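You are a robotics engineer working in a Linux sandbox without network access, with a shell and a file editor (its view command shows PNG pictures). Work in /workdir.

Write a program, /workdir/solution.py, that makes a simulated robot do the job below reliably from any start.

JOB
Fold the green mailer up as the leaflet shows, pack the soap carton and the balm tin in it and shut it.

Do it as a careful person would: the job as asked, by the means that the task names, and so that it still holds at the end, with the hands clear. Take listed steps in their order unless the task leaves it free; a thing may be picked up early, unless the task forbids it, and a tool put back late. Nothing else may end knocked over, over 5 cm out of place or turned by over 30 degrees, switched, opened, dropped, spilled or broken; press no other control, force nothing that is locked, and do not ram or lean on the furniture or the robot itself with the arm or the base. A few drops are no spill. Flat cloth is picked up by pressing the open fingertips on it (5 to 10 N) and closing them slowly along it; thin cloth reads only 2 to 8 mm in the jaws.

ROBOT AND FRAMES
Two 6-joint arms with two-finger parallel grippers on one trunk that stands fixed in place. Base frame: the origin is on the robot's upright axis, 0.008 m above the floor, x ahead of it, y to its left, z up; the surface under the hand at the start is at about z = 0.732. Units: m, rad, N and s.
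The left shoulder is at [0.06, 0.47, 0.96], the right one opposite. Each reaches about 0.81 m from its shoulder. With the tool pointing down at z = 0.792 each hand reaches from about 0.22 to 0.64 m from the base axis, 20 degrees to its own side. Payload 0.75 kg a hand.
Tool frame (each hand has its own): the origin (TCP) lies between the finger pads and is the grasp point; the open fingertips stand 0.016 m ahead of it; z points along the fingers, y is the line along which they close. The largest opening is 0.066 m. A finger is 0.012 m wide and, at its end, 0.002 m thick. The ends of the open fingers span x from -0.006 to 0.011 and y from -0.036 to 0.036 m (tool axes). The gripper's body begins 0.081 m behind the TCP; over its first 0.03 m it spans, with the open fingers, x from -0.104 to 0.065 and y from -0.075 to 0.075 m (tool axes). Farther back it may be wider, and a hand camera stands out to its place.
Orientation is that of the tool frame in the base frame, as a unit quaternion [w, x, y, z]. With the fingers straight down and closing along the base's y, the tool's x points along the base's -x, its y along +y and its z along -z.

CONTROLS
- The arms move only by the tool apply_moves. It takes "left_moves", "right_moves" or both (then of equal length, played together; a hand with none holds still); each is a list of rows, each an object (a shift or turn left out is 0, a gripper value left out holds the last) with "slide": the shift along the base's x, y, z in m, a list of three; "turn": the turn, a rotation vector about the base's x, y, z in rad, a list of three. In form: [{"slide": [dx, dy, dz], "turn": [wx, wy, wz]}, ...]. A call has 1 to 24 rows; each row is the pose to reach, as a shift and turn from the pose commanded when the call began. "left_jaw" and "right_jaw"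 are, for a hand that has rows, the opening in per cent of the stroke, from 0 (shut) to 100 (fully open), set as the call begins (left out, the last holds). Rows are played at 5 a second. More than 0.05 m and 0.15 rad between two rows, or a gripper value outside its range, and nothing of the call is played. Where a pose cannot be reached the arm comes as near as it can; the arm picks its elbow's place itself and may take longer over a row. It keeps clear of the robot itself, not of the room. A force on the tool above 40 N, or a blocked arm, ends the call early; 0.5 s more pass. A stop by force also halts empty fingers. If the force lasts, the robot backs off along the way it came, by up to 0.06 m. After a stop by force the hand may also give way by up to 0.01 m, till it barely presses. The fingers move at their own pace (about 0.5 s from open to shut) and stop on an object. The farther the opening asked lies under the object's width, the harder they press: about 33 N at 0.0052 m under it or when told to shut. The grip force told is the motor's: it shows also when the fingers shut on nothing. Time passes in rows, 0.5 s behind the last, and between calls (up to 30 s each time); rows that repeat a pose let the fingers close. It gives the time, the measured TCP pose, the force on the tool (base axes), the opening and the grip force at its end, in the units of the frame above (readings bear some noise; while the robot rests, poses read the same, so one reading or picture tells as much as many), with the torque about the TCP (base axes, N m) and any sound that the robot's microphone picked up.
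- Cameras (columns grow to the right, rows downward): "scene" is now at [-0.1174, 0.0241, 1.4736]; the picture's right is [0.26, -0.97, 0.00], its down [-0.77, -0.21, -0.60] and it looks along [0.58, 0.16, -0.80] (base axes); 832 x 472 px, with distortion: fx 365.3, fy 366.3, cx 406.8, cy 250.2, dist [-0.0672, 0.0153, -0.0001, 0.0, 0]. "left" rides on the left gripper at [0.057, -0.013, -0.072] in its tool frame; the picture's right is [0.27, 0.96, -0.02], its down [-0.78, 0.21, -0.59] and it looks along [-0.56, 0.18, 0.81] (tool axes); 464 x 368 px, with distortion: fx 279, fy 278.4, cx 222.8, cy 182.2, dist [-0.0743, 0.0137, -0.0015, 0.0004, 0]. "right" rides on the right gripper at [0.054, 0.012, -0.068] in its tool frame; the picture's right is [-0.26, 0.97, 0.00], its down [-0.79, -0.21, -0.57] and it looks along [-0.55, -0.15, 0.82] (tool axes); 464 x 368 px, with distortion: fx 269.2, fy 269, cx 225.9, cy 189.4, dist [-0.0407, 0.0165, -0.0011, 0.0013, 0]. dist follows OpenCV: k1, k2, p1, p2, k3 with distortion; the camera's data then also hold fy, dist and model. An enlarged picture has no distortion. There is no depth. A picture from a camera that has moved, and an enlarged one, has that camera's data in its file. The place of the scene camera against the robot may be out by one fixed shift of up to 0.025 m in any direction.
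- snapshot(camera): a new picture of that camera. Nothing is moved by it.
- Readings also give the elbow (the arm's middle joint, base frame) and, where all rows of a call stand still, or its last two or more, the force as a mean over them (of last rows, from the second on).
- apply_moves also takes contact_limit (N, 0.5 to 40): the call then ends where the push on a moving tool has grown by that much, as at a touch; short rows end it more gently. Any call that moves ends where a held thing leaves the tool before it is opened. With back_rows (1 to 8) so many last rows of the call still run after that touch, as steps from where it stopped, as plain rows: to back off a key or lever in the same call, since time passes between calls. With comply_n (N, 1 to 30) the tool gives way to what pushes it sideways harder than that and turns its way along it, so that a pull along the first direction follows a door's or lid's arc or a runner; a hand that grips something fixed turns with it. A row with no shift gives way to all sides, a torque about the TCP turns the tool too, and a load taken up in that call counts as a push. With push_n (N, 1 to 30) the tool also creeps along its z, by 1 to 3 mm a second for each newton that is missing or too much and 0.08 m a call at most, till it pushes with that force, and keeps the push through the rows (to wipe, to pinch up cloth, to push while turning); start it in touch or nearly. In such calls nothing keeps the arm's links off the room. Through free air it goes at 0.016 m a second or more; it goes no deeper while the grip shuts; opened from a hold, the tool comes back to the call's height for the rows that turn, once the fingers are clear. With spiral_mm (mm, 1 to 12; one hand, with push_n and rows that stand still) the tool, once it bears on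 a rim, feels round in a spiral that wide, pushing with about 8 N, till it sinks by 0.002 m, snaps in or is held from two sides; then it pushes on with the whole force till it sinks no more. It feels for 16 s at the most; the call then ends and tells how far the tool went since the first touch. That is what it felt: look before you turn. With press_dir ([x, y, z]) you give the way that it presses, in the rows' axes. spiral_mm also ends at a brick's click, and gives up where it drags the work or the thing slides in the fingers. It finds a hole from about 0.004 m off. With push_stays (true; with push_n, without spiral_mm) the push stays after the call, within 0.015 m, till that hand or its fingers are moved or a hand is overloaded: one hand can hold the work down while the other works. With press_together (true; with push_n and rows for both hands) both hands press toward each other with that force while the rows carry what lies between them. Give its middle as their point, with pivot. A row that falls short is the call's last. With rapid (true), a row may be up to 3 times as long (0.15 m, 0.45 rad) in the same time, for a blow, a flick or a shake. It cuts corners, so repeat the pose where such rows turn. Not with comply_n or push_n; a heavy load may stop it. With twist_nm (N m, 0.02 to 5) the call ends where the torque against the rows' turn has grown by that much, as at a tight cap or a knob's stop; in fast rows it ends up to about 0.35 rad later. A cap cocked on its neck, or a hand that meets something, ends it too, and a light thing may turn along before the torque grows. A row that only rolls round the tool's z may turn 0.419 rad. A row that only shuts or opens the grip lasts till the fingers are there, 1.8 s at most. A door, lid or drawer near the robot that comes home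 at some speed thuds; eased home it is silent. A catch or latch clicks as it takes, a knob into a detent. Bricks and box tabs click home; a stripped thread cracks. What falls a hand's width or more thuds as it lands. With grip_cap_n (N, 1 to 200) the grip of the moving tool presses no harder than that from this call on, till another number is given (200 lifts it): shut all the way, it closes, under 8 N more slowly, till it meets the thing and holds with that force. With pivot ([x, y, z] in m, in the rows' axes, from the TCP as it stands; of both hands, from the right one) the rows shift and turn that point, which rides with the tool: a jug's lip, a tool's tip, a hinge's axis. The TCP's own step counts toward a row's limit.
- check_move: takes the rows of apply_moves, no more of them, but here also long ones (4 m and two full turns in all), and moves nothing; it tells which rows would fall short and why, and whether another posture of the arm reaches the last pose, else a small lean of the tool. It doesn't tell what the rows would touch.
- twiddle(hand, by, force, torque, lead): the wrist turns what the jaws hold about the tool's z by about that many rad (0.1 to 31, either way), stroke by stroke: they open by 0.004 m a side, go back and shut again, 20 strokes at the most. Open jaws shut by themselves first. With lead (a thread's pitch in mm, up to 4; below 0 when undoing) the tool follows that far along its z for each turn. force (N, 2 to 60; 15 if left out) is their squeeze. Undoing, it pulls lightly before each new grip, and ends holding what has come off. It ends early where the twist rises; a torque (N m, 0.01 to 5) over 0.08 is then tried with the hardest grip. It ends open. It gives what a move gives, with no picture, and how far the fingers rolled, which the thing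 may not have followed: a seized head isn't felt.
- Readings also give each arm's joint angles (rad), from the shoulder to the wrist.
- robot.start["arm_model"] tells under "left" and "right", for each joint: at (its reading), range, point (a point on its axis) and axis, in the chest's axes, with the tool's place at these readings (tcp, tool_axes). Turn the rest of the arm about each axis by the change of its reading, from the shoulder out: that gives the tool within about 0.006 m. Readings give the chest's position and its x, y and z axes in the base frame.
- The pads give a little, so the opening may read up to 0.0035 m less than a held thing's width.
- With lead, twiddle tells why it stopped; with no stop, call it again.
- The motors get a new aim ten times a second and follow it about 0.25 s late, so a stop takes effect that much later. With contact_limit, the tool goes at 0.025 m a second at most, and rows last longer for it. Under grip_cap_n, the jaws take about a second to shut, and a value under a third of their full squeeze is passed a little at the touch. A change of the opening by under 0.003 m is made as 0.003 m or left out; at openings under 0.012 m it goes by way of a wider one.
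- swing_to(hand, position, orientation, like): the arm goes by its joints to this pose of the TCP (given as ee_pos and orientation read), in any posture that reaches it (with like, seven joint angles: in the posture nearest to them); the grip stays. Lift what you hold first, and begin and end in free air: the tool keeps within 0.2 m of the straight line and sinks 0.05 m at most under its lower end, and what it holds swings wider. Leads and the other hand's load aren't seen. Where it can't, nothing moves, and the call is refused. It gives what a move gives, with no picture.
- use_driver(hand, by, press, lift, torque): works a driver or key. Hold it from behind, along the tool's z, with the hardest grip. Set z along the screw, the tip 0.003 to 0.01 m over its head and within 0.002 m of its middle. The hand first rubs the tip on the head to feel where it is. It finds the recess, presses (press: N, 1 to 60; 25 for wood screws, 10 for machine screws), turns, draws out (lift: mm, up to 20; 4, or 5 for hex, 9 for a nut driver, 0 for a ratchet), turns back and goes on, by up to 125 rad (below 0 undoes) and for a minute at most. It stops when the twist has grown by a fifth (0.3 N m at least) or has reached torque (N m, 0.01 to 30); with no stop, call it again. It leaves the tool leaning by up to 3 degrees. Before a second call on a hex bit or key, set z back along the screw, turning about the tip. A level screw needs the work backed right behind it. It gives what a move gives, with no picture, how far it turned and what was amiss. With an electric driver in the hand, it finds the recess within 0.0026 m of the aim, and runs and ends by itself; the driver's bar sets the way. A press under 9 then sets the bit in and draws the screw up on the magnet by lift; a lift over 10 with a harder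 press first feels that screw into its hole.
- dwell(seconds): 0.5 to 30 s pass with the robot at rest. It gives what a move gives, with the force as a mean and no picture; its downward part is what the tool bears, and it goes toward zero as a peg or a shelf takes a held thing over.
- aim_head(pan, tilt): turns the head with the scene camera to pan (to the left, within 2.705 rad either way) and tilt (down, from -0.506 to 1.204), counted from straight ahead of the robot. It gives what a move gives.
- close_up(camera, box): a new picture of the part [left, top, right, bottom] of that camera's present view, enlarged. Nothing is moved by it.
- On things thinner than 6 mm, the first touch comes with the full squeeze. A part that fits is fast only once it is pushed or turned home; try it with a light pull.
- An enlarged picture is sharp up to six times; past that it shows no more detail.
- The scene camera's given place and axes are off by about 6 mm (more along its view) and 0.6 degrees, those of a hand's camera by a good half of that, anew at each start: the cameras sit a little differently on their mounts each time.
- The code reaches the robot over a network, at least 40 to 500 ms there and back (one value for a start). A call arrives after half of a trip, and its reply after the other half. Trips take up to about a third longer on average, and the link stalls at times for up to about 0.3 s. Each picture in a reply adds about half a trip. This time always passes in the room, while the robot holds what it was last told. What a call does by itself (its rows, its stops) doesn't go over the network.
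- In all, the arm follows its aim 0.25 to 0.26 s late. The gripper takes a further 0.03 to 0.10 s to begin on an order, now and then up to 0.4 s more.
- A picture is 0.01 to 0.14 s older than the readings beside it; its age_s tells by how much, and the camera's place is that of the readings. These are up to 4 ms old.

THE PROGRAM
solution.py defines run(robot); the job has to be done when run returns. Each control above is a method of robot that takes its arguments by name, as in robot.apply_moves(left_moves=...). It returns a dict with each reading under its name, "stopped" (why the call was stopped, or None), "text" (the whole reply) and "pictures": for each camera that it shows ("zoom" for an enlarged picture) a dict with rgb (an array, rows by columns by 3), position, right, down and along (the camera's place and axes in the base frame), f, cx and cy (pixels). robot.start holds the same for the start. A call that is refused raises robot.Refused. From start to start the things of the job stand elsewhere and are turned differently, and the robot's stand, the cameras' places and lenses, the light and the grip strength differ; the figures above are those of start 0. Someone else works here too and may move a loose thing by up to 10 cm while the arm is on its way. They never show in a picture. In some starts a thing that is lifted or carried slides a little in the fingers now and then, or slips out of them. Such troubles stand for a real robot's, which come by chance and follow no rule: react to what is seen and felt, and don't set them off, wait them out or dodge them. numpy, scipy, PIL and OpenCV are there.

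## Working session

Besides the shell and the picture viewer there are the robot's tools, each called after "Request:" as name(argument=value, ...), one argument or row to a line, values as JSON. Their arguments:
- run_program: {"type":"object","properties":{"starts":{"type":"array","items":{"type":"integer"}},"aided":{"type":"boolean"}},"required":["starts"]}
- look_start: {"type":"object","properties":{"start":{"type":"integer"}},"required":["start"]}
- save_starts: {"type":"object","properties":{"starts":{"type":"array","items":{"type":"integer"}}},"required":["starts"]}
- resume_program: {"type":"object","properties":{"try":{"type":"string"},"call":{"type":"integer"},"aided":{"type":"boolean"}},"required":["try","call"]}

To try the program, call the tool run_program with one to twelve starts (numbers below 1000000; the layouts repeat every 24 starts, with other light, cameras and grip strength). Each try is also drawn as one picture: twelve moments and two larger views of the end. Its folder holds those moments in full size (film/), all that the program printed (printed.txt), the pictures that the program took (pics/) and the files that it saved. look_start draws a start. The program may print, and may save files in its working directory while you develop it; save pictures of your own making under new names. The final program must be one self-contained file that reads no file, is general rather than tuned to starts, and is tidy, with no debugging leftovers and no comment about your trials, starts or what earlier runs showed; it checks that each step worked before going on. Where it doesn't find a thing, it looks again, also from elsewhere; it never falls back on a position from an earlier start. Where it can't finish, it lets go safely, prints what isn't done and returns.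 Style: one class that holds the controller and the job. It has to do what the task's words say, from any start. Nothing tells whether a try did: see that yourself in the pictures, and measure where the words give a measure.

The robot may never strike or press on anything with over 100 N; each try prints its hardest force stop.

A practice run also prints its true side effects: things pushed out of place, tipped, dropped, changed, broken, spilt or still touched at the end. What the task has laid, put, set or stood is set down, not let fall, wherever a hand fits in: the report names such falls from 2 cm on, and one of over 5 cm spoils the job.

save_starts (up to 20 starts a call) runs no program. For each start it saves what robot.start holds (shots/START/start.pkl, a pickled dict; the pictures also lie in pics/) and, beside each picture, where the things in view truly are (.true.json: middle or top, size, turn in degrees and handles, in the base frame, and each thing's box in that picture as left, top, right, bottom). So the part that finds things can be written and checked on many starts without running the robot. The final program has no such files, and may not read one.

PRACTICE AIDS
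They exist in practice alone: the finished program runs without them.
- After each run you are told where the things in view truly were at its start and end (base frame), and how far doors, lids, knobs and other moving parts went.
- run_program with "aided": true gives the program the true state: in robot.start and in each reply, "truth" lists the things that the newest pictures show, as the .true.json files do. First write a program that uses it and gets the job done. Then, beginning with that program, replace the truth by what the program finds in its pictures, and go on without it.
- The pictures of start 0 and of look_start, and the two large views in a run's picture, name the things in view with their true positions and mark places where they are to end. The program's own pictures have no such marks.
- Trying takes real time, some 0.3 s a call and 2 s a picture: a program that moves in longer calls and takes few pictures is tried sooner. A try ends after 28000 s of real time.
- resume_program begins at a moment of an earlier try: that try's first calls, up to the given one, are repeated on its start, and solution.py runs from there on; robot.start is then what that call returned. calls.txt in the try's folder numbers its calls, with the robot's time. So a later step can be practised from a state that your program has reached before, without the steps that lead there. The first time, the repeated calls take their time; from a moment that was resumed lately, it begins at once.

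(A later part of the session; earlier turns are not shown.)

```bash
cd /workdir && cat src/b_core.py
```

```text
class MailerPacker:
    """Keeps one estimate of the mailer and of the robot's own errors, and works from it."""

    def __init__(self, robot):
        self.robot = robot
        self.reading = robot.start
        self.state = np.zeros(82)
        self.state[POSE] = 0, 0, 732, 0
        self.cov = np.diag(np.r_[100, 100, 15, 30, [.1] * 16, [15] * 3, [.012] * 3,
                                 ([2.5, 2.5, 3.5] + [.005] * 3) * 2, [1] * 44] ** 2.)
        self.scene = robot.start['pictures']['scene']
        self.doubt, self.loose, self.holds, self.clicks = np.zeros(82), set(), {}, 0
        self.goal, self.command, self.joints, self.drift, self.trim = {}, {}, {}, {}, {}
        for hand in SIDE:
            self.trim[hand] = np.zeros(6)
            self.resume(hand)

    # Estimate

    def read_pose(self, hand):
        return (np.array(self.reading[hand + '_ee_pos']) * 1000,
                Rotation.from_quat(np.roll(self.reading[hand + '_orientation'], -1)).as_matrix())

    def true_pose(self, hand):
        p, R = self.read_pose(hand)
        error = error_modes(hand, p, R) @ self.state[ARM[hand]]
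        return p + error[:3], rot(error[3:]) @ R

    def lag(self, hand):
        return np.linalg.norm(self.true_pose(hand)[0] - self.goal[hand][0])

    def opening(self, hand):
        return self.reading[hand + '_gripper_width'] * 1000

    def fold(self, name):
        return self.state[CREASE[name]]

    def box_axes(self):
        return rot(Z * rad(self.state[3]))

    def world(self, point):
        return self.state[:3] + self.box_axes() @ point

    def local(self, point):
        return (point - self.state[:3]) @ self.box_axes()

    def outline(self):
        return rim_points(panel_frames(self.state[POSE], self.state[FOLDS]), Z)[0]

    def panel(self, name, point, state=None):
        """Where a point of the flat blank now is in the mailer's frame, and its panel's axes."""
        R, t = (part[NAMES.index(name)] for part in panel_frames(np.zeros(4), (self.state if state is None else state)[FOLDS]))
        return R @ point + t, R

    def view(self, camera, pic):
        """A picture, its camera's place and axes as a function of the state, and the parts of the state in that."""
        eye, axes = np.array(pic['position']) * 1000, np.c_[pic['right'], pic['down'], pic['along']]
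        if camera == 'scene':
            return pic, lambda x: (eye + x[SCENE[:3]], rot(x[SCENE[3:]]) @ axes), SCENE
        p, R = self.read_pose(camera)
        modes = error_modes(camera, p, R)

        def place(x):
            error, mount = modes @ x[ARM[camera]], x[MOUNT[camera]]
            tool = rot(error[3:]) @ R
            return p + error[:3] + tool @ ((eye - p) @ R + mount[:3]), tool @ rot(mount[3:]) @ R.T @ axes
        return pic, place, np.r_[MOUNT[camera], ARM[camera]]

    def picture(self, camera):
        return self.view(camera, self.robot.snapshot(camera=camera)['pictures'][camera])

    def close_up(self, points, margin):
        eye, axes = self.view('scene', self.scene)[1](self.state)
        pixels = project(self.scene, (points - eye) @ axes)
        size = self.scene['rgb'].shape[1::-1]
        box = np.r_[np.clip(pixels.min(0) - margin, 0, size), np.clip(pixels.max(0) + margin, 0, size)]
        return self.view('scene', self.robot.close_up(camera='scene', box=box.astype(int).tolist())['pictures']['zoom'])

    def update(self, match, parts, reaches):
        """Robust iterated Kalman update; match(reach) seeks edges and gives their misfit as a function of the state."""
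        prior, known = self.state.copy(), np.linalg.inv(self.cov)
        for reach in reaches:
            misfit = match(reach)
            start, r = self.state.copy(), misfit(self.state)
            J = np.zeros((len(r), len(start)))
            for i in parts:
                J[:, i] = (misfit(start + 1e-5 * np.eye(len(start))[i]) - r) / 1e-5
            for scale in np.linspace(reach / 3, reach / 6, 5):
                weight = 1 / (1 + ((r + J @ (self.state - start)) / scale) ** 2) / (reach / 3) ** 2
                total = known + (J.T * weight) @ J
                self.state = start - np.linalg.solve(total, (J.T * weight) @ r + known @ (start - prior))
        self.cov = np.linalg.inv(total)
        return np.abs(misfit(self.state)) < 1.2

    def fit_fingers(self, hand, pic):
        """Finds how the hand's camera sits on its mount from the open fingers' outlines."""
        p, R = self.read_pose(hand)
        eye, axes = (np.array(pic['position']) * 1000 - p) @ R, R.T @ np.c_[pic['right'], pic['down'], pic['along']]
        edges = FINGER_EDGES + Y * self.opening(hand) / 2
        edges = np.r_[edges, edges[:, ::-1] * [1, -1, 1]]
        along = np.repeat(edges[:, 1] - edges[:, 0], 8, 0)
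        points = np.repeat(edges[:, 0], 8, 0) + along * np.tile(np.linspace(.12, .88, 8), len(edges))[:, None]

        def pixels(x, points):
            return project(pic, (points - eye - x[MOUNT[hand][:3]]) @ rot(x[MOUNT[hand][3:]]) @ axes)

        def match(reach):
            at = pixels(self.state, points)
            normal = unit((pixels(self.state, points + .01 * along) - at)[:, ::-1] * [-1, 1])
            steps = np.arange(-reach - 1, reach + 1.1, .5)
            light = sample(smooth(pic).max(2), at[:, None] + steps[:, None] * normal[:, None])
            rise = light[:, 4:] - light[:, :-4]
            seen = at + peak(rise / (40 + np.minimum.accumulate(light[:, ::-1], 1)[:, :3:-1]), rise, steps[2:-2])[:, None] * normal
            return lambda x: ((pixels(x, points) - seen) * normal).sum(1)
        return self.update(match, MOUNT[hand], (25, 20, 10, 5, 3)).mean() > .7

    def fit_mailer(self, view, reaches):
        """Fits the state to the mailer's edges in a picture, unless too few of them agree."""
        pic, place, parts = view

        def match(reach):
            k, seen, normal = find_edges(pic, panel_frames(self.state[POSE], self.state[FOLDS]), *place(self.state), reach)

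            def misfit(x):
                eye, axes = place(x)
                points = rim_points(panel_frames(x[POSE], x[FOLDS]), eye, k)[0]
                return ((project(pic, (points - eye) @ axes) - seen) * normal).sum(1)
            return misfit
        before = self.state, self.cov
        fits = self.update(match, [*POSE, *self.loose, *parts], reaches)
        if fits.sum() < max(25, .55 * len(fits)):
            self.state, self.cov = before
            return False
        return True

    def seek_mailer(self, spread):
        """Searches the table for the place where the mailer, folded as it is, covers the most green."""
        pic, place, _ = view = self.picture('scene')
        eye, axes = place(self.state)
        score = card_score(smooth(pic))
        R, t = panel_frames(np.zeros(4), self.state[FOLDS])
        k, y, x = np.nonzero(STENCIL[:, 14::16, 14::16])
        points = np.einsum('nij,nj->ni', R[k], np.c_[x * 16 - 336, y * 16 - 336, 0 * k]) + t[k]
        turns = self.state[3] + np.arange(-spread, spread + 1, 8)
        spots = np.array([(x, y, self.state[2]) for x in range(150, 620, 12) for y in range(-250, 480, 12)])
        sums = np.array([sample(score, project(pic, (spots[:, None] + points @ rot(Z * rad(turn)).T - eye) @ axes)).sum(1)
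                         for turn in turns])
        turn, spot = np.unravel_index(sums.argmax(), sums.shape)
        self.state[POSE] = *spots[spot], turns[turn]
        self.cov[POSE, POSE] += np.square([30, 30, 0, 15])
        self.fit_mailer(view, (12, 8, 5, 3))
        self.look()

    def scan_mailer(self, view):
        """Tries each uncertain part of the state over its range and keeps what best explains the picture."""
        picture, expected = likeness(view[0], *view[1](self.state)), self.state.copy()
        parts = np.flatnonzero(self.doubt)

        def score(x):
            return picture(x) - 40 * np.square((x - expected)[parts] / self.doubt[parts]).sum()

        def climb(x):
            for which, wide in ((parts[:3], True), (parts, True), (parts[:3], False), (parts, True), (parts, False)):
                for i in which:
                    step = 2 if i == POSE[3] else 4
                    tries = np.tile(x, (61 if wide else 5, 1))
                    tries[:, i] += step * (np.arange(-30, 31) if wide else np.arange(-2, 3) / 3)
                    x = max(tries[np.abs(tries[:, i] - expected[i]) < 3 * self.doubt[i]], key=score)
            return x
        self.state = climb(expected)
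        if picture(expected) < .9 * picture(self.state):
            self.state = max([self.state] + [climb(expected + lean * np.minimum(self.doubt, 12)) for lean in (-1, 1)], key=score)

    def expect(self, folds, doubt=10):
        """Notes what a step should have done to the creases; those beyond doubt are locked."""
        for name, angle in folds.items():
            self.state[CREASE[name]], self.doubt[CREASE[name]] = angle, doubt
            (self.loose.add if doubt else self.loose.discard)(CREASE[name])

    def look(self, hand=None, reach=20):
        """Finds the mailer anew with the scene camera, and then how a hand stands to it."""
        expected = self.state
        self.doubt[POSE] = 13, 13, 0, 4
        for i in self.loose:
            self.doubt[i] = max(self.doubt[i], 8)
        for _ in range(5):
            before = self.state[POSE]
            view = self.close_up(self.outline(), 25)
            self.scan_mailer(view)
            if (np.abs(self.state[POSE] - before) <= 2 * self.doubt[POSE]).all():
                break
        self.cov += np.diag(np.minimum(self.doubt, 5) ** 2)
        if not self.fit_mailer(view, (5, 4, 3)):
            self.state = expected
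            raise RuntimeError('the mailer is not where it should be')
        self.doubt[:] = 0
        if hand:
            self.cov[ARM[hand][:6], ARM[hand][:6]] += .3 ** 2
            self.fit_mailer(self.picture(hand), np.geomspace(reach, 3, 6).round())

    # Motion

    def at(self, point, pointing, closing, finger=0., force=(0, 0, 0)):
        """The pose that puts the fingertips (or the one at tool y = finger) at a point of the mailer's frame."""
        z = unit(pointing)
        y = unit(closing - z * (z @ closing))
        R = self.box_axes() @ np.c_[np.cross(y, z), y, z]
        return self.world(point) - R @ (FINGERTIP + finger * Y), R, self.box_axes() @ force

    def posture(self, hand, p, R):
        """The joint readings at which the tool truly has this pose."""
        error = np.zeros(6)
        for _ in range(2):
            error = error_modes(hand, p - error[:3], rot(-error[3:]) @ R) @ self.state[ARM[hand]]
        return inverse(hand, p - error[:3], rot(-error[3:]) @ R)

    def order(self, hand, p, R, force):
        """The command that brings the soft joints to this pose and presses there with this force."""
        q = self.posture(hand, p, R)
        J = forward(hand, q)[2]
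        q = q + self.trim[hand] + force @ J[:3] / STIFFNESS
        self.drift[hand] = np.clip(self.drift[hand] + (q - self.joints[hand]) / .003, -1, 1)
        self.joints[hand] = q
        return forward(hand, np.clip(q + STICTION * self.drift[hand] + SAG * J[2], -JOINT_HIGH, JOINT_HIGH))[:2]

    def resume(self, hand):
        """Takes up the hand where it stands."""
        self.goal[hand] = *self.true_pose(hand), np.zeros(3)
        self.joints[hand], self.drift[hand] = inverse(hand, *self.read_pose(hand)) + self.trim[hand], np.zeros(6)
        self.command[hand] = self.order(hand, *self.goal[hand])

    def move(self, ways, speed=120., jaws=None, **options):
        """Takes each hand through its poses, in step with the other."""
        rows = [{hand: self.goal[hand] for hand in ways}]
        for poses in zip(*ways.values()):
            legs = {hand: (start, (p - start[0], rotvec(R @ start[1].T), force - start[2]))
                    for (hand, start), (p, R, force) in zip(rows[-1].items(), poses)}
            n = 1 + int(5 * max((np.linalg.norm(leg, axis=1) / [speed, min(.6, speed / 120), 25]).max() for _, leg in legs.values()))
            rows += [{hand: (p + s * shift, rot(s * turn) @ R, force + s * push)
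                      for hand, ((p, R, force), (shift, turn, push)) in legs.items()} for s in np.arange(1, n + 1) / n]
        del rows[0]
        while rows:
            for hand in ways:
                (p0, R0), orders = self.command[hand], [self.order(hand, *row[hand]) for row in rows[:24]]
                options[hand + '_moves'] = [{'slide': ((p - p0) / 1000).tolist(), 'turn': rotvec(R @ R0.T).tolist()}
                                            for p, R in orders]
                self.command[hand], self.goal[hand] = orders[-1], rows[:24][-1][hand]
                if jaws is not None:
                    options[hand + '_jaw'] = 100 * jaws / STROKE
            try:
                self.reading = self.robot.apply_moves(**options)
                self.clicks += ''.join(re.findall('heard.*', self.reading['text'])).count('click')
                stop = self.reading['stopped']
            except self.robot.Refused as refusal:
                stop = str(refusal)
            if stop:
                for hand in ways:
                    self.resume(hand)
                require('left the tool' in stop, stop)
            require('out of reach' not in self.reading['text'], 'a pose is out of reach')
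            del rows[:int(re.search(r'row (\d+)', stop)[1]) if stop else 24]

    def go(self, hand, *way, **options):
        self.move({hand: way or [self.goal[hand]]}, **options)

    def settle(self, hand, *way, **options):
        """Moves through free air and trims out what the joints lag behind."""
        self.go(hand, *way, **options)
        self.trim[hand] += .8 * (self.posture(hand, *self.goal[hand][:2]) - inverse(hand, *self.read_pose(hand)))

    def room(self, hand, poses):
        """How far the hand at each of these poses stays from the mailer and from the other hand."""
        p, R, _ = self.goal[OTHER[hand]]
        things = np.r_[self.outline()[::2], HULL_POINTS @ R.T + p]
        points = np.array([(things - p) @ R for p, R, _ in poses])[:, :, None]
        return np.linalg.norm(points - np.clip(points, HULL[..., 0], HULL[..., 1]), axis=3).min((1, 2))

    def swing(self, hand, pose, **options):
        """Goes to a pose by the joints, rising first and sinking last where something is in the way."""
        def joints(rises):
            ends = [inverse(hand, p + rise * Z, R) for (p, R, _), rise in zip([self.goal[hand]] * 2 + [pose] * 2, (0, *rises, 0))]
            return np.vstack([np.linspace(a, b, int(np.abs(b - a).max() / .08 + .9), False) for a, b in zip(ends, ends[1:])] + ends[3:])

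        def cost(rises):
            way = joints(rises)
            lack = np.maximum(0, 25 - self.room(hand, [forward(hand, q) for q in way]))
            return lack @ lack + sum(rises) - 1e6 * min(0, slack(way))
        way = joints(min(product((0, 60, 130), repeat=2), key=cost))
        self.settle(hand, *[(*forward(hand, q)[:2], 0 * Z) for q in way], speed=160, **options)

    def shifted(self, hand, shift):
        return self.goal[hand][0] + self.box_axes() @ shift, self.goal[hand][1], 0 * Z
```

```bash
cd /workdir && cat src/c_job.py
```

```text
    def turned(self, hand, point, axis, degrees, press=0):
        """The way on which the hand turns about an axis through a point of the mailer's frame."""
        p, R, _ = self.goal[hand]
        point, axis = self.world(point), self.box_axes() @ axis
        turns = [rot(axis * rad(angle)) for angle in np.linspace(0, degrees, int(abs(degrees) / 10) + 2)[1:]]
        return [(point + turn @ (p - point), turn @ R, -press * Z) for turn in turns]

    def span(self, hand, point):
        """The level way, in the mailer's axes, from the hand's shoulder to a point."""
        return (point - self.local(SHOULDER[hand])) * [1, 1, 0]

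    def jaws(self, hand, width, squeeze=200):
        self.go(hand, *[self.goal[hand]] * 4, jaws=width, grip_cap_n=squeeze)

    def relax(self, hand):
        self.go(hand, (*self.true_pose(hand), 0 * Z), speed=40)

    def withdraw(self, hand, back, up=10):
        """Draws the fingers back along themselves, then lifts the hand."""
        shift = -back * self.goal[hand][1][:, 2] @ self.box_axes()
        self.go(hand, self.shifted(hand, 3 * Z), self.shifted(hand, shift), self.shifted(hand, shift + up * Z))

    def park(self, hand):
        self.let_go(hand)
        self.swing(hand, (np.array([330., 110 - 370 * SIDE[hand], 980]), DOWNWARD, 0 * Z))

    # Holds

    def take(self, hand, name, grip, clear, width=50):
        """Shuts the fingers on a panel; grip() gives the pose, and the fingers are free so far back from it."""
        if self.holds.get(hand, [None])[0] == name:
            return
        self.let_go(hand)
        self.swing(hand, behind(grip(), clear + 35), jaws=width)
        self.look(hand)
        self.settle(hand, behind(grip(), clear))
        self.holds[hand] = name, clear, .7 * width
        self.go(hand, grip(), speed=60)
        self.jaws(hand, 0)
        require(self.opening(hand) > EMPTY, f'the fingers missed the {name}')
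        require(self.lag(hand) < 10, f'the fingers are caught at the {name}')

    def let_go(self, hand):
        if hand in self.holds:
            _, clear, width = self.holds.pop(hand)
            if width:
                self.jaws(hand, width)
            self.withdraw(hand, clear + 35)

    def brace(self, hand, point, slope):
        """Holds the mailer down with shut fingertips."""
        self.let_go(hand)
        axes = toward(-SIDE[hand] * X, -Z, slope), -SIDE[hand] * Y
        self.swing(hand, behind(self.at(point + 70 * Z, *axes), 40), jaws=0)
        self.settle(hand, self.at(point + 15 * Z, *axes))
        self.holds[hand] = 'brace', 35, 0
        self.go(hand, self.at(point, *axes), self.at(point, *axes, force=-12 * Z), speed=40)

    def drag(self, hand, point, shift):
        """Presses the fingertips on a point and slides what lies there, then takes the hand away."""
        def pose(point, press=0):
            span = self.span(hand, point)
            lean = np.interp(np.linalg.norm(span), (450, 650), (0, 30))
            return self.at(point, toward(-Z, unit(span), lean), np.cross(Z, span), force=-press * Z)
        self.swing(hand, pose(point + 70 * Z), jaws=12)
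        self.settle(hand, pose(point + 10 * Z), speed=80)
        self.go(hand, pose(point, 8), speed=30)
        self.go(hand, pose(point + shift / 2, 8), pose(point + shift, 8), speed=60)
        self.withdraw(hand, 0, 60)
        self.park(hand)

    def carry(self, x, y, turn):
        """Slides the held mailer over the table."""
        held = {hand: (self.local(self.goal[hand][0]), self.box_axes().T @ self.goal[hand][1]) for hand in self.holds}
        ways = {hand: [] for hand in held}
        for self.state[POSE] in np.linspace(self.state[POSE], [x, y, self.state[2], turn], 6):
            for hand, (p, R) in held.items():
                ways[hand].append((self.world(p), self.box_axes() @ R, 0 * Z))
        self.move(ways, speed=60)
        require(min(map(self.opening, held)) > EMPTY, 'the mailer slipped from the fingers')

    def tipped(self, side, degrees):
        """The way on which the hand on the other side raises this side of the mailer."""
        return self.turned(OTHER[side], -93 * SIDE[side] * X, -SIDE[side] * Y, degrees, 5 * (degrees < 0))

    def take_wall(self, hand, wall, x=40, slope=50, least=80):
        """Grips the front or back wall by its rim, from the hand's own side, and stands it upright."""
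        s, out = SIDE[hand], OUTWARD[wall]

        def grip():
            up = toward(out, Z, max(self.fold(wall), least))
            return self.at(FOOT[wall] + s * x * X + 39 * up, toward(-s * X, -up, slope), s * np.cross(X, up))
        self.take(hand, wall + ' wall', grip, 45, 50 if wall == 'front' else 60)
        self.expect({wall: max(self.fold(wall), least)})
        self.bend_wall(hand, wall, 90)

    def bend_wall(self, hand, wall, angle, press=2):
        self.go(hand, *self.turned(hand, FOOT[wall], np.cross(OUTWARD[wall], Z), angle - self.fold(wall), press), speed=70)
        self.expect({wall: angle})

    def crease_wall(self, hand, wall, angle):
        """Holds the gripped wall so far past upright that it springs back to upright."""
        self.bend_wall(hand, wall, angle)
        self.robot.dwell(seconds=20)
        self.bend_wall(hand, wall, 90)
        require(self.opening(hand) > EMPTY, f'the {wall} wall slipped from the fingers')

    # Flaps that lie flat

    def flap_pose(self, crease, out, tilt, height=0, press=0, gap=STROKE, closing=1):
        """The pose with one fingertip on a point and the other farther out, tipped over by tilt."""
        return self.at(crease + (3 + height) * Z, toward(-Z, out, tilt), closing * out, -closing * gap / 2, -press * Z)

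    def lift_flap(self, name, crease, out, width, angle, closing=1):
        """Lifts a flat flap: one finger presses on its crease, the other on its edge, and the hand tips over."""
        def pose(*args, **kwargs):
            return self.flap_pose(crease + place * out, out, *args, closing=closing, **kwargs)
        hand, place = 'left', -3
        self.let_go(hand)
        self.swing(hand, pose(0, 90), jaws=STROKE)
        for _ in range(8):
            self.look(hand)
            rest = self.fold(name)
            if rest > angle:
                return
            place = max(-3, width * np.cos(rad(rest)) + 4 - STROKE)
            self.settle(hand, pose(-2, 70), pose(-2, 10), speed=80)
            self.go(hand, pose(-2), pose(-2, press=12), speed=30)
            gap = width * np.cos(rad(rest)) - place
            self.go(hand, *[pose(-2, press=12, gap=gap)] * 3, jaws=gap - 20, grip_cap_n=7)
            gap = self.opening(hand)
            self.go(hand, *[pose(tilt, press=12, gap=gap) for tilt in np.linspace(10, 47, 4)])
            self.robot.dwell(seconds=5)
            self.go(hand, *[pose(47, 8, gap=gap)] * 4, jaws=min(STROKE, gap + 20))
            self.go(hand, pose(37, 40), pose(0, 70), jaws=STROKE)
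            self.expect({name: rest + 15}, 15)
        raise RuntimeError(f'the {name} flap would not come up')

    def seize_flap(self, name, crease, out, width):
        """Lifts a flap and shuts the fingers on it, which stands it upright."""
        hand, pose = 'left', partial(self.flap_pose, crease - 3 * out, out, 0)
        self.lift_flap(name, crease, out, width, 45)
        self.settle(hand, pose(70), pose(10), speed=80)
        self.holds[hand] = name, 40, 50
        self.go(hand, pose(), pose(press=10), speed=30)
        for gap in (54, 42, 32, 22, 12, 0):
            self.go(hand, *[pose(press=10, gap=gap)] * 3, jaws=gap, grip_cap_n=8)
        require(EMPTY < self.opening(hand) < 10, f'the fingers did not get the {name} flap')
        self.jaws(hand, 0)
        self.expect({name: 90})

    # The steps of the job

    def calibrate(self):
        """Finds the mailer, and learns from views of it how far cameras and arms are out."""
        self.seek_mailer(176)
        for hand in SIDE:
            self.fit_fingers(hand, self.robot.start['pictures'][hand])
            self.look(hand, 40)
        for hand in SIDE:
            span = self.span(hand, 60 * Y)
            out = unit(span)
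            point = 60 * Y - span + out * np.clip(span @ out - 90, 300, 540)
            for height, turn, lean in ((160, 0, 0), (140, 35, 25), (140, -35, -25)):
                across = np.cross(Z, rot(Z * rad(turn)) @ out)
                self.swing(hand, self.at(point + height * Z, toward(toward(-Z, out, 10), across, lean), across), jaws=STROKE)
                self.look(hand, 40)
            self.park(hand)

    def fetch(self):
        """Drags the mailer till its far end is in reach; dragged off its middle, it turns too."""
        def way(point):
            return self.local([*NEAR[:2], self.state[2]] + rot(Z * rad(NEAR[2])) @ point) - point
        middle = 50 * Y + 3 * Z
        for _ in range(4):
            if np.linalg.norm(self.span('left', 260 * Y)) < 565:
                return
            lever = np.clip(rad(NEAR[2] - self.state[3]) * 150 ** 2 / np.linalg.norm(way(middle)), -95, 95)
            point = middle + lever * np.cross(unit(way(middle)), Z)
            self.drag('left', point, way(point))
            self.state[3] = (self.state[3] + NEAR[2]) / 2
            self.seek_mailer(48)
        raise RuntimeError('the mailer is still out of reach')

    def lift_back(self):
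        """Swings the lid over by its tuck, which brings the back wall up far enough to be gripped."""
        self.seize_flap('tuck', 229.5 * Y, Y, 56.5)
        self.carry(*NEAR)
        self.look()
        self.brace('right', np.array([108, -5, 3.]), 42)
        self.go('left', *[self.at(FOOT['back'] + 172 * toward(Y, Z, angle), toward(-Z, Y, max(0, angle - 40) * .3), Y)
                          for angle in [*range(5, 121, 5), 120, 120, *range(115, 54, -5)]], speed=100)
        self.let_go('right')
        self.carry(395, 235, -95)
        self.let_go('left')
        self.expect({'back': 48, 'lid': 8, 'tuck': 30})
        self.look()
        require(self.fold('back') > 30, 'the back wall did not come up')

    def fold_front(self):
        self.brace('right', np.array([150, 0, 3.]), 55)
        self.lift_flap('front', np.array([-25, -56.5, 0]), -Y, 63.5, 48, -1)
        self.take_wall('left', 'front', 25, 90, 68)
        self.let_go('right')
        self.crease_wall('left', 'front', 142)

    def fold_back(self):
        self.take_wall('left', 'front')
        self.carry(358, 225, -112)
        self.take_wall('right', 'back', 115, 55, 52)
        self.park('left')
        self.carry(378, 228, -110)
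        self.crease_wall('right', 'back', 138)
        self.carry(*WORKPLACE['left'])
        self.let_go('right')
        self.expect({'front': 86, 'back': 86})
        self.look()
        require(self.fold('back') > 70, 'the back wall does not stay up')

    def sweep(self, hand, name, hinge, lever, slope, skew=0):
        """Sweeps an ear or a wing round with shut fingertips, so far past square that it springs back to square."""
        side = SIDE[hand] * X

        def pose(angle, radius):
            point, axes = self.panel(PANELS[name][0], PANELS[name][1] + hinge * Y)
            point += radius * toward(side, axes[:, 2], angle) + 4 * toward(side, axes[:, 2], angle - 90)
            ahead = toward(-side, Y, np.interp(angle, (30, 100), (0, skew)))
            return self.at(point, toward(ahead, -Z, slope), np.cross(Z, ahead))
        self.let_go(hand)
        self.swing(hand, behind(pose(-32, 45), 70), jaws=0)
        self.look()
        self.settle(hand, behind(pose(-32, 45), 35))
        self.expect({name: 80}, 30)
        arc = [pose(angle, np.interp(angle, (0, 45, 90, 153), (40, lever, lever, 40))) for angle in np.linspace(0, 153, 11)]
        self.go(hand, pose(-32, 45), *arc, speed=50)
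        self.robot.dwell(seconds=8)
        self.go(hand, *arc[:3:-1], pose(35, 80), behind(pose(35, 90), 50), speed=70)
        self.look()
        require(self.fold(name) > 62, f'the {name} does not stay folded')

    def hold_for(self, hand):
        """The other hand holds the mailer by its front wall, well within this one's reach."""
        self.take_wall(OTHER[hand], 'front')
        if np.abs(self.state[[0, 1, 3]] - WORKPLACE[hand]) @ [1, 1, 3] > 25:
            self.park(hand)
            self.go(OTHER[hand], *self.tipped(hand, 10), speed=50)
            self.carry(*WORKPLACE[hand])
            self.go(OTHER[hand], *self.tipped(hand, -10), speed=50)

    def fold_ear(self, hand, wall):
        self.hold_for(hand)
        self.sweep(hand, f'{hand} {wall} ear', 88 * OUTWARD[wall][1], 43, 51, 38 if wall == 'back' else -5)

    def side_pose(self, hand, out, up, slope=90, gap=0, press=0):
        """The pose for work on a side wall, with the upper or inner fingertip so far out and up; it leans away from the lid."""
        pointing = toward(toward(-SIDE[hand] * X, -Z, slope), Y, np.interp(slope, (55, 90), (0, 22)))
        return self.at(np.array([SIDE[hand] * out, 0, up]), pointing, np.cross(Y, pointing), SIDE[hand] * gap / 2, -press * Z)

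    def take_side(self, hand):
        self.take(hand, 'side wall', lambda: self.side_pose(hand, 90, 36), 50, 40)

    def lift_side(self, hand):
        """The other hand tips the mailer, so that this one gets under the side flap and creases it."""
        pose = partial(self.side_pose, hand, slope=32)
        self.let_go(hand)
        self.swing(hand, pose(255, 90), jaws=0)
        self.go(OTHER[hand], *self.tipped(hand, 24), speed=50)
        self.settle(hand, pose(235, 62), pose(152, 56), speed=80)
        down = self.tipped(hand, -24)
        self.move({OTHER[hand]: down, hand: [pose(out, 54) for out in np.linspace(142, 120, len(down))]}, speed=50)
        self.go(hand, pose(99, 56), speed=50)
        self.robot.dwell(seconds=10)
        self.go(hand, pose(160, 54), pose(255, 90))
        self.expect({hand + ' outer': 48}, 15)
        self.look()
        require(self.fold(hand + ' outer') > 25, f'the {hand} side flap did not come up')

    def roll_side(self, hand):
        """Stands a side wall up, rolls its inner half over the ears and locks it."""
        pose = partial(self.side_pose, hand)
        self.let_go(hand)
        self.swing(hand, pose(235, 85, 32), jaws=0)
        self.look(hand)
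        self.settle(hand, pose(170, 58, 32), pose(150, 66, 32), speed=60)
        self.go(hand, pose(138, 80, 36, 52), pose(120, 82, 42, 52), jaws=52, speed=60)
        self.holds[hand] = 'side wall', 70, 30
        way = (95, 84, 48), (63, 90, 54), (48, 70, 70), (50, 52, 90), (57, 32, 90)
        self.go(hand, *[pose(*step, 52) for step in way], speed=45)
        self.expect({hand + ' outer': 52, hand + ' top': 50, hand + ' inner': 58}, 15)
        self.clicks = 0
        for gap, height in ((52, 20), (42, 14), (28, 14), (15, 14)):
            self.go(hand, *[pose(90, height)] * 3, jaws=gap, grip_cap_n=200)
        self.lock_side(hand)

    def lock_side(self, hand):
        """Strokes down the doubled wall with a light pinch till its tabs click into their slots."""
        pose = partial(self.side_pose, hand, 90)
        for squeeze in (8, 13, 6, 15, 10):
            self.go(hand, *[pose(15)] * 3, pose(28), jaws=15, speed=30, grip_cap_n=200)
            self.jaws(hand, 0, squeeze)
            self.go(hand, pose(20, press=8), pose(10, press=5 + 1.3 * squeeze), speed=20)
            self.relax(hand)
            if self.clicks > 1:
                break
        require(self.clicks, f'the tabs of the {hand} side did not click home')
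        self.expect({f'{hand} {part}': angle for part, angle in LOCKED.items()}, 0)
        self.expect({'front': 89, 'back': 89}, 0)

    def take_lid(self, hand):
        def grip():
            point, axes = self.panel('lid', [SIDE[hand] * 68, 202, 0])
            return self.at(point, toward(-SIDE[hand] * X, -axes[:, 1], 13), SIDE[hand] * axes[:, 2])
        self.take(hand, 'lid', grip, 70, 44)

    def lean_lid(self, hand, angle):
        self.go(hand, *self.turned(hand, LID_HINGE, X, angle - self.fold('lid')), speed=70)
        self.expect({'lid': angle})

    def open_lid(self, hand):
        """Creases the lid backward, out of the hands' way."""
        if self.fold('lid') > -15:
            self.take_lid(hand)
            self.lean_lid(hand, -48)
            self.robot.dwell(seconds=10)
            self.lean_lid(hand, -28)

    def fold_right_side(self):
        def ear():
            return self.at(self.panel('left back ear', [-113, 95, 0])[0], toward(-Z, Y, self.fold('back') - 65), X)
        if self.fold('right outer') <= 25:
            self.hold_for('right')
            self.lift_side('right')
        self.park('right')
        self.take_wall('left', 'front')
        self.carry(335, 115, -88)
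        self.take('left', 'back ear', ear, 40, 40)
        self.bend_wall('left', 'back', 88, 6)
        self.open_lid('right')
        self.roll_side('right')

    def fold_left_side(self):
        self.park('left')
        self.take_side('right')
        self.look()
        self.carry(395, 115, -100)
        if self.fold('left outer') <= 25:
            self.lift_side('left')
        self.roll_side('left')
```

```bash
cd /workdir && cat src/d_job.py; cat src/z_dev.py; cat mk lg rs
```

```text
    def clear_tray(self):
        """Turns the open box to where the right hand reaches into it."""
        self.take_side('left')
        self.park('right')
        self.carry(350, 100, -47)
        self.park('left')

    def spot(self, name, view, middle, reach):
        """How surely a view shows an item about a point at its height, where its top is, and its turns."""
        pic, (eye, axes) = view[0], view[1](self.state)
        y, x = np.mgrid[-reach:reach + 1, -reach:reach + 1]
        score, (u, v), turns = match_label(sample(smooth(pic), project(pic, (middle + np.dstack([x, y, 0 * x]) - eye) @ axes)), name)
        return score, middle + [u - reach, v - reach, 0], turns

    def find_item(self, name):
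        """Looks for an item with the scene camera, and failing that with the hand's from several places."""
        middle = np.array([430, -120, self.state[2] + 27])
        score, top, turns = self.spot(name, self.close_up(middle + [*product((-220, 220), (-340, 340), [0])], 0), middle, 360)
        for place in sorted(product((200, 330, 460), (-360, -220, -80), middle[2:]), key=lambda place: np.linalg.norm(place - top)):
            if score < .45:
                self.swing('right', (place + 200 * Z, DOWNWARD, 0 * Z), jaws=STROKE)
                score, top, turns = self.spot(name, self.picture('right'), place + 100 * X, 170)
        require(score >= .45, f'the {name} is not to be seen')
        return top, turns

    def item_pose(self, point, ahead):
        return self.at(point + 3 * ahead, toward(-Z, ahead, 24), np.cross(ahead, Z))

    def item_grip(self, top, turns):
        """The grip on an item that best keeps the joints from their ends and the hand off the box and the trunk."""
        def merit(pose):
            hull, q = HULL_POINTS @ pose[1].T + pose[0], self.posture('right', *pose[:2])
            trunk = np.maximum(hull[:, 0] - DECK[0], hull[:, 2] - DECK[1]).min()
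            return min(40, 150 * slack(q), trunk, 10 + self.room('right', [pose])[0]) - 2 * np.abs(q - self.joints['right']).max()
        return max((self.item_pose(self.local(top - 16 * Z), toward(X, Y, turn - self.state[3])) for turn in turns), key=merit)

    def inspect(self, name, top, grip):
        """Looks at an item with the hand's camera, from behind a grip on it."""
        self.swing('right', (grip[0] + grip[1] @ [20, 0, -95], *grip[1:]), jaws=STROKE)
        score, top, turns = self.spot(name, self.picture('right'), top, 130)
        require(score > .4, f'the {name} is not where it should be')
        return top, turns

    def is_packed(self, top):
        return (np.abs(self.local(top)[:2]) < [75, 45]).all()

    def pack(self, name):
        hand = 'right'
        self.look()
        top, turns = self.find_item(name)
        for _ in range(5):
            if self.is_packed(top):
                return self.park(hand)
            grip = self.item_grip(top, turns)
            if slack(self.posture(hand, *grip[:2])) < 0:
                self.drag(hand, self.local(top), -50 * unit(self.span(hand, self.local(top))))
                top, turns = self.find_item(name)
                continue
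            aim, (top, turns) = top, self.inspect(name, top, grip)
            if np.linalg.norm(top - aim) < 15:
                self.put_in(name, self.item_grip(top, turns))
                top, turns = self.inspect(name, self.world(BERTH[name] + 22 * Z), self.item_pose(BERTH[name] + 5 * Z, Y))
        raise RuntimeError(f'the {name} is not in the box')

    def put_in(self, name, grip):
        hand = 'right'
        self.settle(hand, behind(grip, 30), speed=80)
        self.holds[hand] = name, 55, STROKE
        self.go(hand, grip, speed=50)
        require(self.lag(hand) < 10, f'the fingers stand on the {name}')
        self.jaws(hand, 0)
        width = self.opening(hand)
        require(36 < width < 58, f'the fingers missed the {name}')
        try:
            self.go(hand, self.shifted(hand, 12 * Z), self.shifted(hand, 80 * Z), speed=70)
            require(self.opening(hand) > width - 8, f'the {name} did not come up')
            self.swing(hand, self.item_pose(BERTH[name] - 8 * Y + 90 * Z, Y))
            self.settle(hand, self.item_pose(BERTH[name] + 40 * Z, Y), speed=60)
            require(self.opening(hand) > width - 8, f'the {name} slipped from the fingers')
            self.go(hand, self.item_pose(BERTH[name] + 5 * Z, Y), speed=40)
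            require(self.lag(hand) < 14, f'the {name} is caught on the box')
        except RuntimeError:
            if self.opening(hand) > 15:
                self.withdraw(hand, 0, 70)
                self.swing(hand, behind(grip, 40))
                self.go(hand, grip, speed=40)
            raise
        self.holds[hand] = name, 55, width + 7
        self.let_go(hand)

    def tuck_grip(self, hand, x, along, angle=None):
        """The pose that holds the tuck from the hand's own side, as it is or folded to an angle."""
        folds, s = self.state.copy(), SIDE[hand]
        if angle is not None:
            folds[CREASE['tuck']] = angle
        point, axes = self.panel('tuck', [s * x, 229.5 + along, 0], folds)
        return self.at(point, -s * X, -s * axes[:, 2])

    def take_tuck(self, hand, x=62, along=42):
        self.take(hand, 'tuck', lambda: self.tuck_grip(hand, x, along), 75, 28)

    def fold_tuck(self):
        if abs(self.state[3] + 88) > 10:
            self.take_side('left')
            self.carry(350, 120, -88)
        self.take_lid('left')
        self.lean_lid('left', -8)
        self.take_tuck('right', 55, 36)
        self.go('right', *[self.tuck_grip('right', 55, 36, angle) for angle in np.linspace(self.fold('tuck'), 145, 14)])
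        self.robot.dwell(seconds=10)
        self.go('right', *[self.tuck_grip('right', 55, 36, angle) for angle in np.linspace(145, 85, 6)])
        self.expect({'tuck': 85, 'right wing': -10})
        require(self.opening('right') > EMPTY, 'the tuck slipped from the fingers')

    def fold_wing(self, hand):
        self.take_tuck(OTHER[hand])
        self.sweep(hand, hand + ' wing', 178, 50, 22)

    def shut(self):
        """Cups the lid's edge, pinches the tuck in so that it passes the front wall, and presses the lid home."""
        def pose(lid, below, tilt, gap=STROKE, off=1.5, press=0):
            pointing = toward(-Z, Y, tilt)
            point = LID_HINGE + (109.9 - below) * toward(Z, -Y, lid) + off * toward(Y, Z, lid)
            return self.at(point, pointing, np.cross(X, pointing), gap / 2, -press * Z)
        hand = 'left'
        if self.fold('lid') < 0:
            self.take_tuck(hand)
            self.park('right')
            self.lean_lid(hand, 35)
            self.robot.dwell(seconds=10)
            self.lean_lid(hand, 15)
        self.let_go(hand)
        self.withdraw(hand, 0, 60)
        self.look()
        lid = min(self.fold('lid'), 46)
        tilt = np.interp(lid, (10, 46), (-25, -2))
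        self.swing(hand, behind(pose(lid, 14, tilt, off=8), 60), jaws=STROKE)
        self.settle(hand, behind(pose(lid, 14, tilt, off=8), 25))
        self.go(hand, pose(lid, 14, tilt, off=6), speed=40)
        for angle, below, tilt in ((18, 22, -22), (32, 32, -14), (46, 42, -2)):
            if angle >= lid:
                self.settle(hand, pose(angle, below, tilt), speed=40)
        for gap, tilt in ((58, 2), (50, 6)):
            self.go(hand, *[pose(47, 42, tilt, gap)] * 2, jaws=gap)
        self.settle(hand, pose(57, 42, 14, 50), speed=40)
        self.go(hand, pose(70, 42, 22, 50), speed=40)
        self.go(hand, pose(73, 42, 10), pose(75, 42, 0), jaws=STROKE)
        self.go(hand, pose(82, 42, -5), pose(90, 42, -10), pose(90, 42, -10, press=12), speed=40)
        self.robot.dwell(seconds=15)
        self.go(hand, pose(90, 42, -10, off=10), pose(90, 42, -10, off=80))
        self.expect({'lid': 80, 'tuck': 88}, 20)
        for hand in SIDE:
            self.park(hand)
        self.look()
        require(self.fold('lid') > 84, 'the lid does not stay shut')

    def recover(self):
        """Frees the hands, takes them out of the way and finds the mailer anew."""
        for hand in SIDE:
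            self.relax(hand)
            self.holds.setdefault(hand, ('nothing', 10, 0))
        for hand in reversed(list(self.holds)):
            self.let_go(hand)
        for hand in SIDE:
            self.park(hand)
        try:
            self.look()
        except RuntimeError:
            self.seek_mailer(64)

    def attempt(self, step, *args):
        """Does a step, beginning it afresh when something goes wrong; tells whether it got done."""
        for tries_left in range(4, -1, -1):
            try:
                if tries_left < 4:
                    self.recover()
                if tries_left:
                    step(*args)
                    return True
            except (RuntimeError, self.robot.Refused) as trouble:
                print('Trouble:', trouble)
        return False

    def steps(self):
        return [('find the mailer', self.calibrate),
                ('draw the mailer near', self.fetch),
                ('lift the back wall', self.lift_back),
                ('stand the front wall up', self.fold_front),
                ('stand the back wall up', self.fold_back),
                *[(f'fold the {hand} {wall} ear', self.fold_ear, hand, wall) for hand in SIDE for wall in ('back', 'front')],
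                ('lock the right side', self.fold_right_side),
                ('lock the left side', self.fold_left_side),
                ('turn the box for packing', self.clear_tray),
                *[(f'pack the {name}', self.pack, name) for name in BERTH],
                ('fold the tuck', self.fold_tuck),
                *[(f'fold the {hand} wing', self.fold_wing, hand) for hand in SIDE],
                ('shut the lid', self.shut)]

    def work(self):
        steps = self.steps()
        while steps and self.attempt(*steps[0][1:]):
            del steps[0]
        print('Not done: ' + ', '.join(step[0] for step in steps) if steps else 'The mailer is folded, packed and shut.')


import pickle, base64, zlib, traceback
SHORT = {'left': 'L', 'right': 'R', 'front': 'f', 'back': 'b', 'wall': '', 'ear': 'E', 'outer': 'o', 'inner': 'i', 'top': 't', 'lid': 'lid', 'wing': 'W', 'tuck': 'tuck', 'flap': ''}
short = lambda n: ''.join(SHORT[w] for w in n.replace('lid wing', 'wing').split())
KEEP = 'state cov goal command joints drift trim'.split()


class Spy:
    def __init__(s, robot):
        s.r = robot; s.n = 0; s.T = {}; s.now = {}; s.start = robot.start; s.Refused = robot.Refused; s.note(robot.start)

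    def note(s, r):
        if r.get('truth'): s.now = {}
        for t in r.get('truth', []):
            s.T[t['name']] = t
            if 'now' in t and 'mailer' in t['name']: s.now[short(t['name'][13:])] = t['now']

    def __getattr__(s, name):
        def f(**k):
            r = getattr(s.r, name)(**k); s.n += 1; s.note(r); return r
        return f


class Dev(MailerPacker):
    clicks = 0

    def __init__(s, robot):
        spy = Spy(robot); s.log = open('log.txt', 'w'); s.rec = []
        if SAVED:
            s.__dict__.update(pickle.loads(zlib.decompress(base64.b64decode(SAVED)))); s.robot = spy; spy.n = s.calls
        else:
            super().__init__(spy)

    def P(s, *a): s.log.write(' '.join(map(str, (s.robot.n, *a))) + '\n'); s.log.flush()

    def mark(s, name):
        s.calls = s.robot.n; d = {k: v for k, v in s.__dict__.items() if k not in ('robot', 'log', 'rec')}
        d['scene'] = dict(s.scene, rgb=s.scene['rgb'] * 0); d['reading'] = dict(s.reading, pictures={}, truth=[], arm_model=0)
        open(f'mark_{name}.txt', 'w').write(base64.b64encode(zlib.compress(pickle.dumps(d))).decode()); s.P('=====', name)

    def truth(s):
        m = s.robot.T.get('green mailer')
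        if not m: return ''
        return 'M%d,%d,%d,t%d ' % (m['centre'][0] * 1000, m['centre'][1] * 1000, m['yaw'], m['tilt']) + ' '.join(f'{k}={v:.0f}' for k, v in sorted(s.robot.now.items()) if abs(v) >= 3 and not (k[0] in 'LR' and k[1] != 'W' and s.fold({'L': 'left', 'R': 'right'}[k[0]] + ' inner') > 98))

    def move(s, ways, **k):
        try: super().move(ways, **k)
        finally:
            f = lambda v: ','.join('%d' % round(x) for x in v); t = ''
            for h in ways:
                p, R = s.true_pose(h); c, C, _ = s.goal[h]; a = s.local(p + R @ FINGERTIP)
                t += f"{h[0]} {f(a)} e{f(a - s.local(c + C @ FINGERTIP))} F{f(s.reading[h + '_contact_force'] @ s.box_axes())} w{s.opening(h):.1f} g{s.reading[h + '_grasp_force']:.0f} "
            extra = ['!' + l[:170] for l in s.reading['text'].split('\n') if 'held thing left' not in l and any(w in l for w in ('sound', 'stopped', 'short', 'heard', 'click', 'reach'))]
            who = [f.name for f in traceback.extract_stack()[::-1] if f.name not in ('move', 'go', 'settle')][0]
            s.P(who, t + s.truth(), *extra)
            if s.tight[0] < .03: s.P('!tight', who, s.tight[1], round(s.tight[0], 2))
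            s.tight = 9, ''

    def update(s, *a):
        s.fits = super().update(*a); return s.fits

    def fit_mailer(s, view, reaches):
        tips = lambda: np.array([s.local(p + R @ FINGERTIP) for p, R in map(s.true_pose, SIDE)])
        t0 = tips(); ok = super().fit_mailer(view, reaches); frames = panel_frames(s.state[POSE], s.state[FOLDS]); pic, place, parts = view
        eye, axes = place(s.state); im = pic['rgb'][..., ::-1].copy()
        for uv in rim_in_view(pic, frames, eye, axes)[1]: cv2.circle(im, tuple(np.int32(uv + .5)), 1, (0, 0, 255), -1)
        for uv in find_edges(pic, frames, eye, axes, 3)[1]: cv2.circle(im, tuple(np.int32(uv + .5)), 1, (255, 0, 0), -1)
        cv2.imwrite(f'fit_{s.robot.n:03d}.jpg', im)
        head = ('fit' if ok else '!NOFIT') + f' {s.fits.sum()}/{len(s.fits)}'
        if len(parts) > 6: s.P('hand' + head, (tips() - t0)[int(parts[0] > 30)].round(1)); return ok
        s.rec.append(dict(n=s.robot.n, pic=dict(pic, rgb=cv2.imencode('.jpg', pic['rgb'])[1]), eye=eye, axes=axes, after=s.state.copy(), now=dict(s.robot.now), before=getattr(s, 'pre', None)))
        m = s.robot.T.get('green mailer'); off = ''
        if m: off = 'off %.0f,%.0f,%.0f,%.0f t%d' % (*(np.r_[np.array(m['centre']) * 1000 - 1.5 * Z, m['yaw']] - s.state[POSE]), m['tilt'])
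        now = s.robot.now
        s.P(head, '%.0f,%.0f,%.0f,%.0f' % tuple(s.state[POSE]), off,
            ' '.join(f'{short(n)}={s.fold(n):.0f}' + (f'(#{now[short(n)]:.0f})' if abs(now.get(short(n), s.fold(n)) - s.fold(n)) > 6 else '') for n in CREASE if max(abs(s.fold(n)), abs(now.get(short(n), 0))) >= 4 and (CREASE[n] in s.loose or s.fold(n) == 0)))
        return ok

    def scan_mailer(s, view):
        s.pre = s.state.copy(), s.doubt.copy(); super().scan_mailer(view)

    def lock_side(s, hand):
        s.mark('pinch_' + hand); super().lock_side(hand)

    def peek(s):
        s.close_up(np.array([s.world(np.array(p)) for p in ((-170, -80, 0), (170, -80, 0), (-170, 80, 150), (170, 80, 150))]), 5)

    def attempt(s, step, *a):
        ok = super().attempt(step, *a)
        if ok: s.mark('_'.join([step.__name__, *a]).replace(' ', '_'))
        return ok

    def steps(s):
        L = super().steps(); names = ['_'.join([t[1].__name__, *t[2:]]).replace(' ', '_') for t in L]
        return L[names.index(FROM) + 1 if FROM else 0:]

    def order(s, hand, p, R, force):
        r = super().order(hand, p, R, force); q = s.joints[hand]
        m = np.minimum(q - JOINT_LOW, JOINT_HIGH - q)
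        if m.min() < s.tight[0]: s.tight = m.min(), f'{hand[0]}q{m.argmin()}'
        return r

    tight = 9, ''

    def spot(s, name, view, middle, reach):
        score, top, turns = r = super().spot(name, view, middle, reach); t, m = s.robot.T.get(name), s.robot.T.get('green mailer')
        s.P('spot', name[:4], reach, '%.2f' % score, top[:2].round(), turns[0], 'local', s.local(top)[:2].round(), *([] if not t else ['true', (np.array(t['centre']) * 1000).round(), t['yaw'], t['tilt']]))
        return r


_match = match_label
def match_label(rgb, name):
    global NTOP; NTOP += 1
    if NTOP < 14: cv2.imwrite(f'top_{NTOP:02d}_{name[:4]}.jpg', np.uint8(rgb[..., ::-1]))
    return _match(rgb, name)
NTOP = 0


def run(robot):
    np.set_printoptions(precision=2, suppress=True, linewidth=200)
    d = Dev(robot); globals()['print'] = lambda *a: d.P('!', *a)
    try: job(d)
    except RuntimeError as e: d.P('!ERR', e)
    except Exception: d.P('!', traceback.format_exc()[-700:])
    finally: pickle.dump(d.rec, open('rec.pkl', 'wb'))
#!/bin/bash
# mk JOB [RUN MARK]
cd /workdir
cat src/a_model.py src/b_core.py src/c_job.py src/d_job.py src/z_dev.py jobs/$1.py > solution.py
if [ -n "$2" ]; then d=runs/${2/_/_start}; echo "SAVED='$(cat $d/mark_$3.txt)'" >> solution.py; echo "$(basename $d) call $(grep "===== $3\$" $d/log.txt | tail -1| cut -d' ' -f1)"; else echo "SAVED=None" >> solution.py; fi
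echo "FROM='$3'" >> solution.py
python3 -m py_compile solution.py; rm -rf __pycache__
#!/bin/bash
# lg RUN_startN from to [width]
awk -v a=$2 -v b=$3 '$1>=a && $1<=b' /workdir/runs/${1/_/_start}/log.txt | cut -c1-${4:-170}
#!/bin/bash
cd /workdir; n=$(ls runs | tail -1 | cut -c1-3); for d in runs/${1:-$n}_*; do echo "## $d $(grep '=====' $d/log.txt | tail -1)"; grep '!' $d/log.txt | sed -E 's/^([0-9]+) ([a-z_]*)[^!]*!/\1 \2 !/' | cut -c1-150 | head -${2:-14}; done
```

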